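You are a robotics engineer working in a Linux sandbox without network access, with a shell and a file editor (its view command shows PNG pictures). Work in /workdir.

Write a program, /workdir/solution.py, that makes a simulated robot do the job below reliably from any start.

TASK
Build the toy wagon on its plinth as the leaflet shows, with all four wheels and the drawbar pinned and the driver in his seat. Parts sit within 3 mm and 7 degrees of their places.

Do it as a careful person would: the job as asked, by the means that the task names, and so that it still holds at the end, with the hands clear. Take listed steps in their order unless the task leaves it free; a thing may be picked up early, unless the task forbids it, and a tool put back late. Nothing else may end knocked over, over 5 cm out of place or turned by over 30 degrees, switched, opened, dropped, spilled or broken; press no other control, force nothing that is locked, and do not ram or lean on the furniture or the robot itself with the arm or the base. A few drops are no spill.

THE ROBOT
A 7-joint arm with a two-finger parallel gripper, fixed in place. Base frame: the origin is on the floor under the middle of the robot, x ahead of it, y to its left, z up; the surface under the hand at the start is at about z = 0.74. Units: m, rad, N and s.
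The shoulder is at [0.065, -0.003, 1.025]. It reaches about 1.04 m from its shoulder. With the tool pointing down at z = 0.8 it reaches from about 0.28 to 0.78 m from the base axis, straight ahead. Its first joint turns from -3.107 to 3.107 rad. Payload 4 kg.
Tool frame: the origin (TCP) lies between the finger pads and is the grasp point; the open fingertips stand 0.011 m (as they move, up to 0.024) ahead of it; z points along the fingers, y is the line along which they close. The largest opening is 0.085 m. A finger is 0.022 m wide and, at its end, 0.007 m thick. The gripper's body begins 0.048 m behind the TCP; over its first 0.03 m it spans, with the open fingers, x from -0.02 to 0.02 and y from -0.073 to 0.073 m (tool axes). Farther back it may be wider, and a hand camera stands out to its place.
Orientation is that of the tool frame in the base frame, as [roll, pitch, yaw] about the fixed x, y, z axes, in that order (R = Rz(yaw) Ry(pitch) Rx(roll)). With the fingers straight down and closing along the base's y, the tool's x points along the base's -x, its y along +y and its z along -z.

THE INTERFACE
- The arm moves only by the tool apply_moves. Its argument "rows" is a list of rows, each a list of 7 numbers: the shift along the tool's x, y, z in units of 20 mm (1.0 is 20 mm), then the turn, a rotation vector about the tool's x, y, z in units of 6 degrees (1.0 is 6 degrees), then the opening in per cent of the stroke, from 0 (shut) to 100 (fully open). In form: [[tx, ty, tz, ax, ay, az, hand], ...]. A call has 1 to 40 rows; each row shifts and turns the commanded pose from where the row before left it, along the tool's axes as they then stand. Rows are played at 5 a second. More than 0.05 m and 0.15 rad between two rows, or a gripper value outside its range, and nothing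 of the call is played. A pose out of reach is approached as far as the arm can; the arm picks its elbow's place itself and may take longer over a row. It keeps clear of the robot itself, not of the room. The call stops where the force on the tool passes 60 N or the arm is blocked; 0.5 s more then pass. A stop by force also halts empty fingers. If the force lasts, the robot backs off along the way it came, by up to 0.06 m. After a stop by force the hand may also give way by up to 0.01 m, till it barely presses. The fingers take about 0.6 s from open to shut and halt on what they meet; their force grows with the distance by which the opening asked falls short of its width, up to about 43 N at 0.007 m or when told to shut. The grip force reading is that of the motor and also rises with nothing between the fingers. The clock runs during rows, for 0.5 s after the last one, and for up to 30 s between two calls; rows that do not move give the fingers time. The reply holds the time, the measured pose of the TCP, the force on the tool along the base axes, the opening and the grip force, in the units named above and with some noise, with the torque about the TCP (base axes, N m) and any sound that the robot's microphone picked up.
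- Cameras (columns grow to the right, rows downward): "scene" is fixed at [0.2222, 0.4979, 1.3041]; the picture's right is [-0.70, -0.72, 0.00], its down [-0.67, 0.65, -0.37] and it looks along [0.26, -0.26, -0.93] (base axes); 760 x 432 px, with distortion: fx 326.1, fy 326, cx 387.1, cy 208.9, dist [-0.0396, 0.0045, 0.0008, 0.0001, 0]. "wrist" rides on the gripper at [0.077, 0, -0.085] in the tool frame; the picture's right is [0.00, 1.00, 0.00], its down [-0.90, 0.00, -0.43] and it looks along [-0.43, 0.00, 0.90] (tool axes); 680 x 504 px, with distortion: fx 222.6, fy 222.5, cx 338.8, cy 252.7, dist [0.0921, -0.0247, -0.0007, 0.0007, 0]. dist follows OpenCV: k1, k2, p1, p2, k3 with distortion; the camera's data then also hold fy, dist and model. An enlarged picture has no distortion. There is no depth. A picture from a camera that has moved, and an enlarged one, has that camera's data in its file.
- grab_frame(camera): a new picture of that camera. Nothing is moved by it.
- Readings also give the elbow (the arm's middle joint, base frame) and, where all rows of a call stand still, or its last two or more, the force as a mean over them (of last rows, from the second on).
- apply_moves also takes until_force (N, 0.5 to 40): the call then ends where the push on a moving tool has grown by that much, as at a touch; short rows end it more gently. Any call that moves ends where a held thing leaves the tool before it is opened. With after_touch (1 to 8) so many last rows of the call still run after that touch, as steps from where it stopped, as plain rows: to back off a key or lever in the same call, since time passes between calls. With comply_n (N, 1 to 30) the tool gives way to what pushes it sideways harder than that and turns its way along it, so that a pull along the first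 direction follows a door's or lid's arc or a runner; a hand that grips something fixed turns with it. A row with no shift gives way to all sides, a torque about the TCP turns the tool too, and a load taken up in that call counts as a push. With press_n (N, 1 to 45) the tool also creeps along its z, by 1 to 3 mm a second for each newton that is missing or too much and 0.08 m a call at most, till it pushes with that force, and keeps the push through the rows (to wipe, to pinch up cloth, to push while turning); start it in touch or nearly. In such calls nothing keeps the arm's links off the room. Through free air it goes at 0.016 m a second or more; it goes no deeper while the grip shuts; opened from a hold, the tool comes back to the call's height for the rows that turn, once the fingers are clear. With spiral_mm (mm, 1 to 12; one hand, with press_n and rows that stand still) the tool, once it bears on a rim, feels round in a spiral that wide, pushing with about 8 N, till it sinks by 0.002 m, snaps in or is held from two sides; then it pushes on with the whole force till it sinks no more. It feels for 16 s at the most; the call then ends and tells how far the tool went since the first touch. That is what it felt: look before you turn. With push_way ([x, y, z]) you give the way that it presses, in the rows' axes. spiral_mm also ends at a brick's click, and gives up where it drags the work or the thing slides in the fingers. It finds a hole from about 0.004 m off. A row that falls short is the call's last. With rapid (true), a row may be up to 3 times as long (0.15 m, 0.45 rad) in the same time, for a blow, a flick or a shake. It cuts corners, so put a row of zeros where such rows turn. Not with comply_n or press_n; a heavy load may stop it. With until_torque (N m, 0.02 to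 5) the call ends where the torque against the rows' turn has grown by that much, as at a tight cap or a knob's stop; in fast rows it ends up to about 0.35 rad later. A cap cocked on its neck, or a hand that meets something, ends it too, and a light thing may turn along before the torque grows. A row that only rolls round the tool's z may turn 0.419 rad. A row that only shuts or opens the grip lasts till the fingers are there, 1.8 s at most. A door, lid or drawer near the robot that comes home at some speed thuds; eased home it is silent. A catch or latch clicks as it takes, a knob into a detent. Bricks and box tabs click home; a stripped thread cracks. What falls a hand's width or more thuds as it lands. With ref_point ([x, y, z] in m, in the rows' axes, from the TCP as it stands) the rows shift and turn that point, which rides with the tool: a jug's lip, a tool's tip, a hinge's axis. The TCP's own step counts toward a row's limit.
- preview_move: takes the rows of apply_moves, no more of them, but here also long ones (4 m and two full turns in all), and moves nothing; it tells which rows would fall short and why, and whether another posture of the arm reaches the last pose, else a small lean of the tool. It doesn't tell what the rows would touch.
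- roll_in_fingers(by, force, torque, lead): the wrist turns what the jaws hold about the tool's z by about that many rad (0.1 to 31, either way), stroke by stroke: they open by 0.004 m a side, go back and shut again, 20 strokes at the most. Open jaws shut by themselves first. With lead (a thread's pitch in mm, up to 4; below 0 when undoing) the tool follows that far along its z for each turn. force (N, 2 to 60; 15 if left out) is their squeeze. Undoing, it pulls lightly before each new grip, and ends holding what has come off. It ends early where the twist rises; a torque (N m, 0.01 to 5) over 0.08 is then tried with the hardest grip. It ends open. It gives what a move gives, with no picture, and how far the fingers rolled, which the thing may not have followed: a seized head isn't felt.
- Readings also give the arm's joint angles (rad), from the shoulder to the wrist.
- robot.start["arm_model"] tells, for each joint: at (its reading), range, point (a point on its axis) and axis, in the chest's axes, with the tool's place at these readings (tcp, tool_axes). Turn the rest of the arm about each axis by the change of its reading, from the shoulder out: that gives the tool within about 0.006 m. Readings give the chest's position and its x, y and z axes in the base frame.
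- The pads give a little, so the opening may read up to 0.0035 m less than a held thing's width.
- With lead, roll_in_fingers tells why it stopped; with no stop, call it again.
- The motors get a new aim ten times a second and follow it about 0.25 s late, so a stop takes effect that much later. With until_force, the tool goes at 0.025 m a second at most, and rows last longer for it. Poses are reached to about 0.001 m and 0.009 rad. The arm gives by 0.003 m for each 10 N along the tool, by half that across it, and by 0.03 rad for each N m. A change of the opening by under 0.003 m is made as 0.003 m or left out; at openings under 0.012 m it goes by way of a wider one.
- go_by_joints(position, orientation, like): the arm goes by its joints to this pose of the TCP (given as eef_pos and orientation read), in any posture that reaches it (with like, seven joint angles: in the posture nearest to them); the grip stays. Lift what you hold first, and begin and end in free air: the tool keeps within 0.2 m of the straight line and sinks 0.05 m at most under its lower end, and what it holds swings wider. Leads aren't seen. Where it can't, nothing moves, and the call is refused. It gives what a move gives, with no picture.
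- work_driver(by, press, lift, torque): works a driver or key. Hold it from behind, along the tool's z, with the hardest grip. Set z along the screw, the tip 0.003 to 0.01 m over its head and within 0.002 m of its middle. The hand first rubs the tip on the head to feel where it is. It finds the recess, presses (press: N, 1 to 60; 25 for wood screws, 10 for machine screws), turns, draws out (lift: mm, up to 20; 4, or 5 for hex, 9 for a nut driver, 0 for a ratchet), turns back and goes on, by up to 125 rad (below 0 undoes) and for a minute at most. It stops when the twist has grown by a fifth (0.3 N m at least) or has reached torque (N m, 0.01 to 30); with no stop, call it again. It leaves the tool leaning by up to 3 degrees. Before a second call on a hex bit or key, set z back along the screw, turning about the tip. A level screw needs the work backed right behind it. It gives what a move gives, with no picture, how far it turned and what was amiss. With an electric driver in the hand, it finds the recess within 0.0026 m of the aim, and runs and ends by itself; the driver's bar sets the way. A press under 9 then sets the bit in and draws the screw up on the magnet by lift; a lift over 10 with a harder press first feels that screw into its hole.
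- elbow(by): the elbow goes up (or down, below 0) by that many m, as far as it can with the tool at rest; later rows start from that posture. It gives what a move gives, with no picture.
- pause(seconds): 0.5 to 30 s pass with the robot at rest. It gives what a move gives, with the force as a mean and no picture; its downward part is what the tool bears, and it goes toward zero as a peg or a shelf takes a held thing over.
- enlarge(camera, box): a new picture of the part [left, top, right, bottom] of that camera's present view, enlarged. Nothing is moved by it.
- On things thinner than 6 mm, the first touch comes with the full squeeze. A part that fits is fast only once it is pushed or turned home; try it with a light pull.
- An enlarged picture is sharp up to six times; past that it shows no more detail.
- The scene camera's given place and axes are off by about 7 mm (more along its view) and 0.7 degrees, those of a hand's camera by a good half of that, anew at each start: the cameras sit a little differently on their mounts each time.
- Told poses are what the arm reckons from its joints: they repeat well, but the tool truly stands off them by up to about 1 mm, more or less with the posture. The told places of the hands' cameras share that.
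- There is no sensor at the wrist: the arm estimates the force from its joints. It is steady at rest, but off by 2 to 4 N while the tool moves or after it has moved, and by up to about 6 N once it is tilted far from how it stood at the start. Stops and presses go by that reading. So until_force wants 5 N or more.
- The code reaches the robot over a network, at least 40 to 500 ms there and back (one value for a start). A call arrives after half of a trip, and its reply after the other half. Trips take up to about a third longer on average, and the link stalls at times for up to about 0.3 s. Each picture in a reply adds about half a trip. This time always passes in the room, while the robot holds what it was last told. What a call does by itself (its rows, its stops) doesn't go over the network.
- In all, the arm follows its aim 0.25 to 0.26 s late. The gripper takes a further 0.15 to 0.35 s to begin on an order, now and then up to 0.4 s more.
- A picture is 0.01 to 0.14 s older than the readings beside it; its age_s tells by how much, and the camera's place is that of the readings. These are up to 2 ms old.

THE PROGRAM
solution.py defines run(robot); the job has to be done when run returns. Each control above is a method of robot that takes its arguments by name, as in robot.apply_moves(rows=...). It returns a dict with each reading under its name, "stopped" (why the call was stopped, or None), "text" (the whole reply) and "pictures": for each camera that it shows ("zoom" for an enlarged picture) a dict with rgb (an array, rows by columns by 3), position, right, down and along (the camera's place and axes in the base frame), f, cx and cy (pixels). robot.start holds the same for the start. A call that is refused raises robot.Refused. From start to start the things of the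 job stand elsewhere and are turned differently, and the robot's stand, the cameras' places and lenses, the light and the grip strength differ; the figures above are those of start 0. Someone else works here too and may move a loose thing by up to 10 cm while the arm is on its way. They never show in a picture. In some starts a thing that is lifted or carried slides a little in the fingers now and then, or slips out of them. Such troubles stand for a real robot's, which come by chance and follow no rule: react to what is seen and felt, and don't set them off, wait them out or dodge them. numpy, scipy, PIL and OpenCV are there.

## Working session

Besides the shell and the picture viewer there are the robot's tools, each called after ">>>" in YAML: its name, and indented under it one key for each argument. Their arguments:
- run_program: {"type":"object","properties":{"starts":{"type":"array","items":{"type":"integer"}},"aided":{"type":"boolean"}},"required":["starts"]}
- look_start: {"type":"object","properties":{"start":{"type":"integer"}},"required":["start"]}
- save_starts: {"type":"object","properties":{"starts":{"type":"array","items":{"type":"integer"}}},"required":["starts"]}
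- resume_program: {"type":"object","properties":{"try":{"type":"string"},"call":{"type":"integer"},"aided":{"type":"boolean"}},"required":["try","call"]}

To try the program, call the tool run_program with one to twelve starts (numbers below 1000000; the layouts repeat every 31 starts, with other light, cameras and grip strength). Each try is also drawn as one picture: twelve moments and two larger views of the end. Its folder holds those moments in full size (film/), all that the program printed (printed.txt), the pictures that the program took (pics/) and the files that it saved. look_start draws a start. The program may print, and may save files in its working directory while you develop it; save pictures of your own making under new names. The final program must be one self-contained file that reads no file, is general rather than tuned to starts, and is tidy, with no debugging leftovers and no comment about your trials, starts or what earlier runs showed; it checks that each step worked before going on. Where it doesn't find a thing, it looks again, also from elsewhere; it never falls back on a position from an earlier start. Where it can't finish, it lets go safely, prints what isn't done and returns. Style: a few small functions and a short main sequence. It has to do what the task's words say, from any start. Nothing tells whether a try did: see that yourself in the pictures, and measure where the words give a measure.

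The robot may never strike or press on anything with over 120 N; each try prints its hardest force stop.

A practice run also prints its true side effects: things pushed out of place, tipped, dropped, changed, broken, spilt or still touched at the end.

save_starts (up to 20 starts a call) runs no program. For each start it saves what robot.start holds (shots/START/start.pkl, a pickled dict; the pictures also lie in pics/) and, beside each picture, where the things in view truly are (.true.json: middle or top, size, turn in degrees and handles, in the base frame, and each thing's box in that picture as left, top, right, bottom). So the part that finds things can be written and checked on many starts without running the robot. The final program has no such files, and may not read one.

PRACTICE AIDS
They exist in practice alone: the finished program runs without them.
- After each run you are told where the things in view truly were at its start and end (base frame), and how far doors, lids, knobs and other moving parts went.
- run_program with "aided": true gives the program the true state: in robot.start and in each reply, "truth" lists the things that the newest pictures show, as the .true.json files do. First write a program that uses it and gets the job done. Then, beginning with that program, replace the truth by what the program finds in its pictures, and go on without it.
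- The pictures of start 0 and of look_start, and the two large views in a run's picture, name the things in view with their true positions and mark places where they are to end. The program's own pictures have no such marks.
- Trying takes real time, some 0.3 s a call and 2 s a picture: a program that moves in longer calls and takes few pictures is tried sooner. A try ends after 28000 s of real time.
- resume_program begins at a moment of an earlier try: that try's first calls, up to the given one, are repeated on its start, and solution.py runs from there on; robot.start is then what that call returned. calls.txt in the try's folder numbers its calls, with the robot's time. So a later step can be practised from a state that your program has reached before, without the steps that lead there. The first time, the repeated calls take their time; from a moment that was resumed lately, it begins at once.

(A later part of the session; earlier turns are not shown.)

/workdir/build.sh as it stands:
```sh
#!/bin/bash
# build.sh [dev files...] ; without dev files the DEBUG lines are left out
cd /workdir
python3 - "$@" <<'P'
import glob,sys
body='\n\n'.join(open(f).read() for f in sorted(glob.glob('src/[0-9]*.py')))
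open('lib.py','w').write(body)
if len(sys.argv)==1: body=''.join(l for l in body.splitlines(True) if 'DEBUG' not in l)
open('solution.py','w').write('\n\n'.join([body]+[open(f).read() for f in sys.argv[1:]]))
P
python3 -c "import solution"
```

```bash
cd /workdir && cat src/70_work.py
```

```text
# ---------------------------------------------------------------- handling

TOUCH = 8.0  # N
HOVER = 7.0  # how far before a slot a part is looked at
NUDGES = ((0, 0), (-1.6, 0), (1.6, 0), (0, 1.5), (0, -1.5), (-3.2, 0), (3.2, 0))


class Builder:
    """Finds, takes and puts in parts."""

    def __init__(self, arm):
        self.arm, self.bench = arm, Bench()
        self.held, self.grasp, self.width = None, None, None
        self.misses = []  # where grips and shoves have been tried since a part was last got hold of
        self.parked = []  # where parts have been left that were taken off the wagon again

    def in_hand(self):
        self.held.pose = self.arm.tool @ self.grasp
        return self.held

    def balls(self):
        """What moves with the tool."""
        if self.held is None:
            return np.vstack([hand_balls(round(self.arm.opening)), finger_shape(round(self.arm.asked)).balls])
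        own = self.held.shape.balls
        return np.vstack([hand_balls(self.width), np.c_[moved(self.grasp, own[:, :3]), own[:, 3]]])

    def cross_to(self, end):
        """Goes to a pose by the lowest way that clears everything, known or not."""
        arm, things, balls = self.arm, self.bench.others() + self.bench.floors, self.balls()
        for level in BOARD + np.array([58, 78, 100, 120, 140, 165, 200, 240]):
            first, last = (shifted(pose, Z * max(level - lowest(balls, pose), 0)) for pose in (arm.tool, end))
            path = [first, *arm.swing(first, last)]
            dense = [pose for leg in zip(path, path[1:]) for pose in line(*leg, step=12, turn=0.05)]
            if clearance(balls, dense, things).min() >= 11:
                break
        arm.follow(line(arm.tool, first) + path + [last] + line(last, end, 30) + [end])
        self.check_grip()

    def travel(self, end, careful=0.0):
        """Goes up, across and down to a pose, in a plain posture; the last part of the way down is felt."""
        arm, above = self.arm, shifted(end, careful * Z)
        for count in range(3):
            arm.raise_elbow()
            if self.held is None and (arm.is_wound() or count == 2):
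                self.cross_to(arm.rest())
                arm.unwind()
            self.cross_to(above)
            if arm.is_at(above):
                break
            if DEBUG: print('Astray', (arm.joints / DEG).round(), above[:3, 3].round(), arm.tool[:3, 3].round(), (arm.posture(above)[0] / DEG).round())
        else:
            raise Setback("the arm does not get where it should")
        if careful and not arm.move(end, 5, until_force=1.5 * TOUCH):
            arm.move(above)
            raise Setback("something is in the way")

    def check_grip(self):
        if self.held is not None and self.arm.opening < 2.5:
            name, self.held = self.held.kind.name, None
            raise Setback(f"the {name} has slipped out of the fingers")

    def survey(self, wide=False):
        """Looks over the whole jig, or the bench around it, then closely at what is in doubt."""
        arm, bench, views = self.arm, self.bench, []
        arm.asked = STROKE
        for y in np.array([315, 105, -105, -315]) * np.copysign(1 + wide / 8, arm.tool[1, 3]):
            self.travel(upright(0, (-150 + 30 * wide, y, 215 + 30 * wide)) @ frame(turn=Y * (15 + 8 * wide) * DEG))
            corners = product((-265, 215 + 180 * wide), (y - 200, y + 200), [BOARD])
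            views.append(arm.look(np.array(list(corners))))
        for slot in bench.holders:
            bench.examine(slot, views)
        bench.track(views)
        for part in bench.parts:
            part.is_close = False
        self.clear_up(bench.discover(views))

    def clear_up(self, doubts):
        looked = [(0, 0, 999)]
        for doubt in doubts:
            if any(kind.colour == doubt.kind.colour for kind in self.bench.missing()) and len(looked) < 6:
                if norm(doubt.middle - looked).min() > 35:
                    looked.append(doubt.middle)
                    self.inspect(doubt)

    def search(self):
        """Looks for lost parts around the jig, then where the wagon and the holders may hide them."""
        self.survey(wide=True)
        for x, y in ((-90, 0), (0, 60), (0, -60), (100, 40), (100, -40), (40, 320), (-100, 305), (-100, -285)):
            if self.bench.missing():
                doubts = self.inspect(Part(PIN, PIN.lying(X, 0, np.array([x, y, BOARD]))))
                self.clear_up(doubt for doubt in doubts if doubt.score > 0.3)

    def check_wagon(self):
        """Looks from both sides at all that has been put in, and more closely at what does not seem to sit."""
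        arm, bench, views = self.arm, self.bench, []
        slots = bench.places[:max((k + 2 for k, slot in enumerate(bench.places) if bench.part_in(slot)), default=1)]
        arm.asked = STROKE
        for side in np.array([1, -1]) * np.copysign(1, arm.tool[1, 0]):
            self.travel(frame((-30, side * 50, 100), np.radians((-20 * side, -10, 0))) @ upright(side * np.pi / 2))
            views.append(arm.look(np.array(list(product((-185, 110), (-50 * side, 110 * side), (BOARD, 50))))))
        for slot in slots:
            expected = bench.part_in(slot)
            bench.examine(slot, views)
            if expected and not bench.is_filled(slot):
                bench.examine(slot, self.stereo(expected, bench.part_in(slot)))
        bench.track(views)
        self.clear_up(bench.discover(views))

    def stereo(self, thing, double=None):
        """Two close views of a thing, from where least of it is hidden; none if it is out of reach."""
        arm, others, options = self.arm, self.bench.others(thing, double), []
        outward = unit(np.cross(thing.middle - arm.shoulder, Z))
        near = [other for other in others if other.distance([thing.middle]) < 90]
        points = thing.corners[thing.corners[:, 2] >= thing.middle[2]]
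        arm.asked = STROKE
        for spin, lean, distance in product(range(0, 360, 30), (0, 18, 36), (105, 150)):
            aimed = frame(thing.middle, outward * lean * DEG) @ upright(spin * DEG)
            pair = np.array([aimed @ frame((-30, side, -distance)) for side in (-60, 60)])
            cost = arm.strain(pair).sum() + abs(arm.roll(aimed) - arm.joints[6]) + distance / 40
            for eye in (pair @ arm.mount)[:, :3, 3]:
                cost += 25 * np.mean(np.any([other.hides(points, eye, -0.5) for other in near], axis=0))
            options.append((cost + 12 - clearance(self.balls(), pair, others).min(), pair))
        (cost, pair), views = min(options, key=lambda option: option[0]), []
        for pose in sorted(pair if np.isfinite(cost) else [], key=lambda pose: norm((pose - arm.tool)[:3, 3])):
            self.travel(pose)
            views.append(arm.look(np.vstack([thing.corners, thing.middle + ring(8) * 62]), 12))
        return views

    def inspect(self, part):
        """Looks closely at where a loose part is thought to be, and notes what truly lies there. Gives the doubts."""
        bench, views = self.bench, self.stereo(part)
        bench.parts = [other for other in bench.parts if other is not part]
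        bench.track(views)
        known, doubts = list(bench.parts), bench.discover(views)
        for new in bench.parts:
            new.is_close |= new not in known and norm(new.middle - part.middle) < 25
        return doubts

    def verify(self, slot):
        """Looks at a slot from here and, if no part shows seated in it, from two better places."""
        expected = self.bench.part_in(slot) or Part(slot.kind, slot.pose)
        self.bench.examine(slot, [self.arm.look(np.vstack([expected.corners, expected.middle + ring(8) * 45]))])
        if not self.bench.is_filled(slot):
            self.bench.examine(slot, self.stereo(expected, self.bench.part_in(slot)))

    def sight_source(self, station, tool):
        """From just before the grip, sees that the part is still there. Gives the tool's pose, set right."""
        bench, part, before = self.bench, station.part, station.part.pose
        views = [self.arm.look(np.vstack([part.corners, tool[:3, 3] + ring(8) * 50]))]
        bench.track(views)
        if station.slot:
            bench.examine(station.slot, views)
            part = bench.part_in(station.slot)
        count = len(bench.parts)
        bench.discover(views)
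        if part not in bench.parts or len(bench.parts) > count:
            raise Setback(f"things have moved at the {station.kind.name}")
        return part, part.kind.aligned(part.pose, before) @ inv(before) @ tool

    def take(self, station, grip):
        arm, width, tool = self.arm, station.kind.widths[grip], station.tool(grip)
        arm.asked = max(width + PLAY, 45)
        self.travel(tool @ frame(Z * -BACK))
        part, tool = self.sight_source(station, tool)
        opening = max(width + np.linspace(PLAY, LEAST_PLAY, 3),
                      key=lambda opening: clearance(hand_balls(opening), tool, self.bench.others(part), 3)[0])
        arm.set_fingers(opening)
        path = line(arm.tool, tool @ frame(Z * -40), 5) + line(tool @ frame(Z * -40), tool @ frame(Z * -8), 5)
        if not (arm.follow(path, until_force=TOUCH) and arm.move(tool, 1.5, until_force=TOUCH)):
            if DEBUG: print('   touched', (inv(tool) @ arm.tool)[:3, 3].round(1), arm.force)
            if norm((arm.tool - tool)[:3, 3]) > 3:
                arm.move(arm.tool @ frame(Z * -40))
                raise Setback(f"the fingers meet something on their way to the {part.kind.name}")
            arm.move(shifted(arm.tool, Z))
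        arm.set_fingers(0)
        if DEBUG: print('   shut', round(arm.opening, 1), 'of', width, (inv(tool) @ arm.tool)[:3, 3].round(1), arm.force.round(1))
        if not -4.5 < arm.opening - width < 2:
            arm.set_fingers(opening)
            arm.move(arm.tool @ frame(Z * -40))
            raise Setback(f"the fingers have missed the {part.kind.name}")
        self.bench.parts.remove(part)
        self.held, self.width = part, width
        self.grasp = frame(moved(inv(arm.tool), tool[:3, 3]) * (1, 0, 1)) @ inv(tool) @ part.pose

    def lift(self, out):
        arm, free = self.arm, shifted(self.arm.tool, out)
        if not arm.follow(line(arm.tool, free, 5) + line(free, shifted(free, 10 * Z), 5), until_force=25):
            self.check_grip()
            raise Setback(f"the {self.held.kind.name} does not come free")

    def sight_held(self, slot=None):
        """Measures how the part sits in the fingers and, in the same picture, where the slot is."""
        arm, bench, part = self.arm, self.bench, self.in_hand()
        views = [arm.look(np.vstack([part.corners, (slot.pose[:3, 3] if slot else part.middle) + ring(8) * 42]))]
        pads, others, fits = arm.tool @ frame(Z * (fingertip(self.width) - 6)), bench.others(), []
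        least = 0.9 * edge_count(part, views, others)
        for turn, along, aside in product((0, 12, -12, 26, -26), (0, 6, -6), (0, 6, -6)):
            guess = Thing(part.shape, pads @ frame((aside, 0, along), Y * turn * DEG) @ inv(pads) @ part.pose)
            fits.append(fit(guess, views, (1.5, 0.5, 1.5, 1.5, 6, 1.5), others, 4, pads, least))
            if fits[-1][1] > (0.65 if len(fits) == 1 else 0.8):
                break
        pose, score = max(fits, key=lambda entry: entry[1])
        unslid = fit(part, views, (0.15, 0.5, 0.15, 1.5, 0.6, 1.5), others, 2, pads)
        if DEBUG: d = inv(pads) @ pose @ inv(part.pose) @ pads; print('   (loose', d[:3, 3].round(1), (turn_of(d) / DEG).round(1), round(score, 2), round(unslid[1], 2))
        if unslid[1] > 0.87 * score:
            pose, score = unslid
        if DEBUG: d = inv(pads) @ pose @ inv(part.pose) @ pads; print('   in hand', d[:3, 3].round(1), (turn_of(d) / DEG).round(1), round(score, 2), len(fits))
        if score < SURE:
            raise Setback(f"the {part.kind.name} does not show well in the fingers")
        self.grasp = inv(arm.tool) @ pose
        if slot and not bench.refit(slot.host, views, self.in_hand()):
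            bench.refit(slot.host, [arm.look(slot.host.corners)], self.in_hand())

    def aim(self, slot, out):
        """The tool's pose that has the part in line with the slot, so far out of its seat."""
        return shifted(slot.kind.aligned(slot.pose, self.in_hand().pose), slot.way * out) @ inv(self.grasp)

    def line_up(self, slot):
        """Brings the part before the slot's mouth, looking again after every large correction."""
        for _ in range(4):
            self.sight_held(slot)
            seated, hover = self.aim(slot, slot.drop), self.aim(slot, slot.depth + HOVER)
            if clearance(hand_balls(self.width), seated, self.bench.others() + self.bench.floors[1:])[0] < -2:
                raise Setback(f"the {slot.kind.name} has slid too far in the fingers")
            if norm((hover - self.arm.tool)[:3, 3]) < 3 and angle_between(hover, self.arm.tool) < 3 * DEG:
                break
            self.arm.move(hover, 5, until_force=1.5 * TOUCH)

    def approach(self, slot, nudge):
        """Closes in on the mouth. The part is taken to be off by the nudge: away from the camera, and aside."""
        sight = self.in_hand().pose[:3, 3] - (self.arm.tool @ self.arm.mount)[:3, 3]
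        aside = unit(np.cross(slot.way, sight))
        self.grasp = shifted(self.grasp, nudge @ np.array([np.cross(aside, slot.way), aside]) @ self.arm.tool[:3, :3])
        for gap in (4.5, 2):
            self.arm.move(self.aim(slot, slot.depth + gap), 1.5, until_force=TOUCH)

    def push_in(self, slot, force):
        """Pushes along the slot until the part sits or is held up. Gives how far it is still short."""
        self.arm.move(self.aim(slot, slot.drop or (0 if slot.kind is DRAWBAR else -0.8)), 1.5, until_force=force)
        self.check_grip()
        if DEBUG: print('   pushed', np.round(np.array(slot.offset(self.in_hand())) / (1, 1, DEG), 1), 'of', slot.depth, self.arm.force.round(1))
        return slot.offset(self.in_hand())[0] - slot.drop

    def twist(self, slot, feed, count=4):
        """Turns the part to and fro about the slot's axis, so many times, while it goes in by the feed."""
        out, step = slot.offset(self.in_hand())[0], 0.14 if slot.is_tight else 0.07 if slot.kind.is_round else 0.025
        turns = np.tile([1, 2, 1, 0, -1, -2, -1, 0], count) * step
        way = line(self.arm.tool, self.aim(slot, out - feed), count=len(turns))
        self.arm.follow([pose @ self.grasp @ frame(turn=Z * turn) @ inv(self.grasp) for pose, turn in zip(way, turns)])
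        self.check_grip()

    def giving(self, slot):
        """Notes how far a pin has slid up in the fingers. Gives how far the slot has sunk with a tipping chassis."""
        chassis, pin = self.bench.chassis, self.in_hand()
        views = [self.arm.look(np.vstack([chassis.corners, pin.corners]))]
        pose, score = fit(chassis, views, (1, 1.5, 1.5, 4, 2, 0.5), [*self.bench.parts, pin], 6)
        if score < SURE:
            raise Setback("the chassis does not show well")
        slid, score = fit(pin, views, (0.3, 0.3, 4, 1, 1, 1), self.bench.others(), 3)
        if DEBUG: print('   slid', (slid - pin.pose)[:3, 3].round(1), round(score, 2))
        if score > SURE:
            self.grasp = self.grasp @ frame(Z * (slid - pin.pose)[2, 3])
        return (slot.pose - pose @ slot.local)[2, 3]

    def work_in(self, slot):
        """Twists a tight pin in, no faster than it slides: a straight push would tip the chassis.
        Gives how far it is still short."""
        if slot.offset(self.in_hand())[0] > slot.depth:
            self.arm.move(self.aim(slot, slot.depth - 2.5), 0.5, until_force=TOUCH)
        shorts = []
        while True:
            sunk = self.giving(slot)
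            shorts.append(slot.offset(self.in_hand())[0] + sunk)
            if DEBUG: print('   twisted', np.round(np.array(slot.offset(self.in_hand())) / (1, 1, DEG), 1), 'sunk', round(sunk, 1), self.arm.force.round(1), truth_of('linch', self.held.middle))
            if slot.offset(self.in_hand())[1] > 3 and shorts[-1] > slot.depth / 2:
                return slot.depth
            gains = -np.diff([shorts[0] + 1.5, *shorts])
            is_home = shorts[-1] < -1 or (shorts[-1] < 1.2 and gains[-1] < 0.6 and len(shorts) > 1)
            is_on_rim = shorts[-1] > slot.depth - 1.2 and (sunk > 0.8 or len(shorts) > 1)
            is_stuck = gains[-3:].sum() < 0.8 and len(shorts) > 3
            if is_home or is_on_rim or is_stuck or self.arm.force[2] > 3 * TOUCH:
                return shorts[-1]
            self.twist(slot, np.clip(gains[-1] + 1.0 - 1.2 * sunk, -1, min(5, shorts[-1] + 1.2)))

    def seat(self, slot):
        """Takes a part that is in line with its slot home. Gives how far it is still short."""
        if slot.is_tight:
            return self.work_in(slot)
        short = self.push_in(slot, TOUCH)
        if 1.5 < short < slot.depth + 1.5 and slot.way[2] and slot in self.bench.places:
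            self.twist(slot, 3, count=2)
            return self.push_in(slot, TOUCH)
        return self.push_in(slot, 1.5 * TOUCH) if 1.5 < short < slot.depth - slot.drop - 4 else short

    def put_in(self, slot, tool):
        self.travel(shifted(tool, slot.way * (slot.depth + HOVER - slot.drop)), careful=20)
        for nudge in NUDGES:
            self.line_up(slot)
            grasp = self.grasp
            self.approach(slot, nudge)
            if self.seat(slot) < (slot.depth - 5 if slot.is_tight else min((slot.depth - slot.drop) / 2 - 1, 5)):
                return
            if slot.is_tight:
                self.twist(slot, -5)
            self.grasp = grasp
            self.arm.move(self.aim(slot, slot.depth + HOVER), 5, until_force=25)
        raise Setback(f"the {slot.kind.name} does not go in")

    def lay_down(self, tool):
        self.travel(shifted(tool, 12 * Z), careful=15)
        self.arm.move(shifted(tool, -0.5 * Z), 1.2, until_force=0.8 * TOUCH)

    def let_go(self):
        arm, part = self.arm, self.in_hand()
        self.held, part.is_close = None, False
        self.bench.parts.append(part)
        arm.set_fingers(self.width + PLAY)
        arm.move(arm.tool @ frame(Z * -20), 5, until_force=20)
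        arm.asked = max(self.width + PLAY, 45)
        arm.move(arm.tool @ frame(Z * (20 - BACK)), 12)

    def transfer(self, start, grip, end):
        """Takes a part from one station to another. A grip that fails is less likely to be chosen again."""
        self.misses.append(start.part.middle)
        try:
            self.take(start, grip)
            self.misses.clear()
            if end.slot and end.slot is start.slot:
                end.slot.drop = 0  # the part has not settled by itself
                self.seat(end.slot)
            elif end.slot:
                self.lift(start.out)
                self.put_in(end.slot, end.tool(grip))
            else:
                self.lift(start.out)
                self.lay_down(end.tool(grip))
        except Setback:
            start.kind.costs[grip] += 1.5
            raise
        self.let_go()
        if end.slot:
            self.verify(end.slot)

    def set_down(self):
        """Lowers what the hand holds onto a free spot, however it hangs, and lets go."""
        arm, tool = self.arm, plan_release(self.arm, self.bench, self.in_hand(), hand_balls(self.width + PLAY))
        with suppress(Setback):
            self.travel(shifted(tool, 35 * Z))
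        if self.held is not None:
            arm.move(shifted(arm.tool, Z * ((tool - arm.tool)[2, 3] - 3)), 2, until_force=0.8 * TOUCH)
            self.let_go()

    def tries_at(self, part):
        return sum(norm(part.middle - place) < 4 for place in self.misses)

    def is_risky(self, station, grip):
        """Whether room had better be made first: for a cramped grip, a slight one on the deck, or after two misses."""
        tries, cost = self.tries_at(station.part), station.costs[:, grip].min()
        cost += 4 * station.kind.costs[grip] * (station.part.middle[2] > 0)
        return tries % 3 == 2 or (tries == 0 and cost > 25)

    def shove(self, part):
        """Pushes or rolls a loose part toward where it can be gripped. Tells whether there was a way to."""
        arm, bench = self.arm, self.bench
        plans = list(islice(shoves(arm, bench, part), 1 + 3 * self.tries_at(part))) if bench.is_loose(part) else []
        if plans:
            start, stroke, press = plans[-1]
            if DEBUG: print('Shove', part.kind.name, part.middle.round(), stroke.round(), start[:3, 2].round(2))
            self.misses.append(part.middle)
            arm.asked = 0
            near, far = standoffs(start)[[1, 4]]
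            self.travel(far)
            if arm.move(near, 4, until_force=1.5 * TOUCH):
                arm.move(shifted(start, press), 1.5, until_force=1.5 * TOUCH)
                arm.move(shifted(arm.tool, stroke), 2.5, until_force=1.5 * TOUCH)
                part.pose = shifted(part.pose, (arm.tool - start)[:3, 3] * (1, 1, 0))
            near, far = standoffs(arm.tool)[[1, 4]]
            arm.follow(line(arm.tool, near, 2) + line(near, far, 6))
            self.inspect(part)
        return bool(plans)

    def fish_out(self, part):
        """Takes a part by any grip at all and sets it down on a free spot. Tells whether that could be tried."""
        start = source(self.arm, self.bench, part)
        cost, grip = start.best_grip(self.bench)
        is_in_open = any(norm((spot - part.middle)[:2]) < 30 for spot in free_spots(self.bench, part))
        if is_in_open or not np.isfinite(cost) or self.tries_at(part) > 1:
            return False
        if DEBUG: print('Fish', part.kind.name, part.middle.round(), grip, round(cost))
        self.misses.append(part.middle)
        self.take(start, grip)
        self.lift(start.out)
        self.set_down()
        return True

    def uncover(self, part):
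        """Takes off the wagon the last unpinned thing that sits near a part. Tells whether there was one to take."""
        bench = self.bench
        pins = [other for other in bench.parts if other.kind is PIN and not bench.is_loose(other)]
        placed = [bench.part_in(slot) for slot in bench.places if not any(blocks(pin, slot) for pin in pins)]
        near = [other for other in placed if other not in (None, part)
                and other.distance(part.corners * (1, 1, 0) + other.middle * Z).min() < 45 + 40 * (other.middle[2] > 0)]
        plan = near and plan_aside(self.arm, bench, near[-1])
        if plan:
            if DEBUG: print('Uncover', part.kind.name, part.middle.round(), plan[0].kind.name)
            self.parked.append(Part(plan[2].kind, plan[2].pose).middle)
            self.transfer(*plan)
        return bool(plan)

    def make_room(self, part):
        """Shoves or uncovers a part that is hard to take. Tells whether there was a way to."""
        if part.middle[2] > 0 or self.tries_at(part) > 1:
            return self.uncover(part) or self.shove(part)
        return self.shove(part) or self.uncover(part)

    def choose(self, slot):
        """The parts that have to move next for the slot to be filled, and a plan for one of them, or None."""
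        arm, bench = self.arm, self.bench
        spares = [part for part in bench.parts if part.kind is slot.kind and bench.slot_of(part) not in bench.places]
        spares = [part for part in spares if all(norm(part.middle - place) > 25 for place in self.parked)] or spares
        in_the_way = [part for part in filter(bench.is_loose, bench.others())
                      if blocks(part, slot) or is_hemmed_in(arm, bench, part, slot)]
        in_the_way += [part for part in bench.parts if (part.kind, slot.kind) == (RAIL, STAKE) and blocks(part, slot)]
        spares = list(filter(slot.holds, bench.parts)) or [part for part in in_the_way if part in spares] or spares
        in_the_way = [part for part in in_the_way if part not in spares]
        plan = plan_for(arm, bench, spares, slot) if spares and not in_the_way else None
        if plan and plan[2].slot:
            start, grip, end = plan
            hand = hand_balls(start.kind.widths[grip] + PLAY), [end.tool(grip), shifted(end.tool(grip), end.out)]
            in_the_way = [part for part in filter(bench.is_loose, bench.others(start.part))
                          if clearance(*hand, [part], 3).min() < 3]
        return (in_the_way[:1], plan_aside(arm, bench, in_the_way[0])) if in_the_way else (spares, plan)

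    def fill(self, slot):
        """Does what filling a place takes: searching, looking closely, clearing the way and moving parts."""
        bench = self.bench
        for _ in range(20):
            if bench.is_filled(slot):
                return
            if DEBUG: print('STEP', bench.places.index(slot), slot.kind.name)
            parts, plan = self.choose(slot)
            vague = [part for part in ([plan[0].part] if plan else parts) if bench.is_loose(part) and not part.is_close]
            if not parts:
                self.search()
                if not self.choose(slot)[0]:
                    raise Setback(f"no spare {slot.kind.name} is to be seen")
            elif vague:
                self.inspect(vague[0])
            elif plan:
                start, grip, end = plan
                if end.slot is slot and slot.is_tight and slot is not bench.open_places()[0]:
                    raise Setback(f"the {bench.open_places()[0].kind.name} has to go back on first")
                if not (self.is_risky(start, grip) and self.make_room(start.part)):
                    self.transfer(*plan)
            elif not any(map(self.fish_out, parts)) and not any(map(self.make_room, parts)):
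                raise Setback(f"no way is found to take the {parts[0].kind.name}")
        raise Setback(f"no headway is made with the {slot.kind.name}")

    def withdraw(self):
        """Leaves the hand empty and well clear of everything."""
        if self.held is not None:
            self.set_down()
        self.travel(upright(0, (-150, 0, 215)) @ frame(turn=Y * 15 * DEG))


def assemble(builder, recheck):
    """Empties the hand, looks over everything and fills the open places in their order."""
    bench = builder.bench
    if builder.held is not None:
        builder.set_down()
    builder.survey()
    if recheck:
        builder.check_wagon()
    if bench.missing():
        builder.search()
    for slot in bench.open_places():
        if slot.kind is RAIL:
            builder.check_wagon()
        if slot in bench.open_places()[1:]:
            raise Setback(f"the {bench.open_places()[0].kind.name} has left its place")
        builder.fill(slot)
    builder.check_wagon()
    if bench.open_places():
        raise Setback("not every part sits in its place")


def attempt(step, *arguments):
    """Tells whether a step went through. A fit or a plan that has nothing to go on counts as a setback too."""
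    try:
        step(*arguments)
    except (Setback, ValueError, IndexError, cv2.error) as setback:
        print("Setback:", setback)
        if DEBUG and not isinstance(setback, Setback): print('CRASH', __import__('traceback').format_exc()[-600:])
        return False
    return True


def build(builder):
    """Begins afresh after every setback, until eight in a row have brought no headway."""
    bench, fewest, setbacks = builder.bench, len(builder.bench.places), 0
    while setbacks < 8 and not attempt(assemble, builder, setbacks > 0):
        setbacks = 1 if len(bench.open_places()) < fewest else setbacks + 1
        fewest = min(fewest, len(bench.open_places()))


def run(robot):
    builder = Builder(Arm(robot))
    if any(attempt(measure_wagon, builder.arm) for _ in range(3)):
        build(builder)
        attempt(builder.withdraw)
    left = [slot.kind.name for slot in builder.bench.open_places()]
    print("Not done: " + ", ".join(left) if left else "The wagon is built.")
```

```bash
cd /workdir && ./build.sh && awk 'length>120' solution.py | head; wc -l solution.py; sed -n 1,40p solution.py; grep -n "DEBUG\|truth\|open(" solution.py | head
```

```text
2123 solution.py
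"""Builds the toy wagon on its plinth, in the order of the leaflet.

Every part is found by fitting its shape to pictures of the hand camera. A planner picks a grip that suits both
where the part lies and where it goes, by way of a holder or a free spot on the board if it has to; a part that
can't be gripped is first pushed or rolled clear. Each part is measured again in the fingers, put in under a force
guard (the snug pins are twisted in) and looked at afterwards. The main sequence is at the end of the file.

Lengths are in mm, angles in rad unless named otherwise, and poses are 4 x 4 matrices: in the base frame until the
chassis has been measured, in the wagon's frame from then on.
"""
from contextlib import suppress
from copy import copy
from functools import lru_cache
from itertools import chain, islice, product

import cv2
import numpy as np
from scipy.linalg import block_diag
from scipy.spatial import cKDTree
from scipy.spatial.transform import Rotation

X, Y, Z = np.eye(3)
DEG = np.pi / 180


class Setback(Exception):
    """A step did not work; it may when it is tried afresh."""


# ---------------------------------------------------------------- geometry

def frame(at=(0, 0, 0), turn=(0, 0, 0)):
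    pose = np.eye(4)
    pose[:3, :3] = cv2.Rodrigues(np.array(turn, float))[0]
    pose[:3, 3] = at
    return pose


def axes_frame(y, z, at=(0, 0, 0)):
    pose = frame(at)
```

```bash
cd /workdir && python3 - <<'P'
import re
s=open('src/10_geometry.py').read()
a="""guard (the snug pins are twisted in) and looked at afterwards. The main sequence is at the end of the file."""
b="""guard and looked at afterwards: the snug pins are twisted in, and a rail is let go half way down its stakes, to settle
by itself. The main sequence is at the end of the file."""
assert a in s
open('src/10_geometry.py','w').write(s.replace(a,b))
P
./build.sh && awk 'length>120' solution.py | head; grep -n "  # " solution.py | cut -c1-170; cp solution.py tmp/solution_clean2.py; rm -rf tmp/src_054; cp -r src tmp/src_054; md5sum solution.py
```

```text
122:        self.edges = np.zeros((0, 14))  # point, tangent, the normals of both faces, colour, sort of edge
253:PLAY, LEAST_PLAY = 9.0, 5.0  # by how much the fingers stand wider than a part as they come and go
973:FREE, LEVEL = (6, 6, 6, 12, 12, 12), (5, 5, 0.2, 0.3, 0.3, 10)  # spreads of a part at any pose, and of one at rest
974:SURE = 0.5  # the share of a part's edges that has to be seen
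977:STAKE_ENDS = copy(STAKE.shape)  # its long sides alone may be any straight edge
979:COCKED = ((7, 11), (9, 21))  # how far out of its hole a stake may stick, and its lean there in degrees
1190:        gloss = 0.3 * (part.kind is DRIVER)  # the share of a part that may mirror the jig
1309:BACK = 50.0  # how far along its own axis the open hand stands off a part before and after a grip
1310:TRANSFER = 9.0  # what it costs to take a part up once more, against the costs of awkward poses and narrow gaps
1627:TOUCH = 8.0  # N
1628:HOVER = 7.0  # how far before a slot a part is looked at
1638:        self.misses = []  # where grips and shoves have been tried since a part was last got hold of
1639:        self.parked = []  # where parts have been left that were taken off the wagon again
1946:                end.slot.drop = 0  # the part has not settled by itself
6a41684985eb84e551026f336cad7a07  solution.py
```

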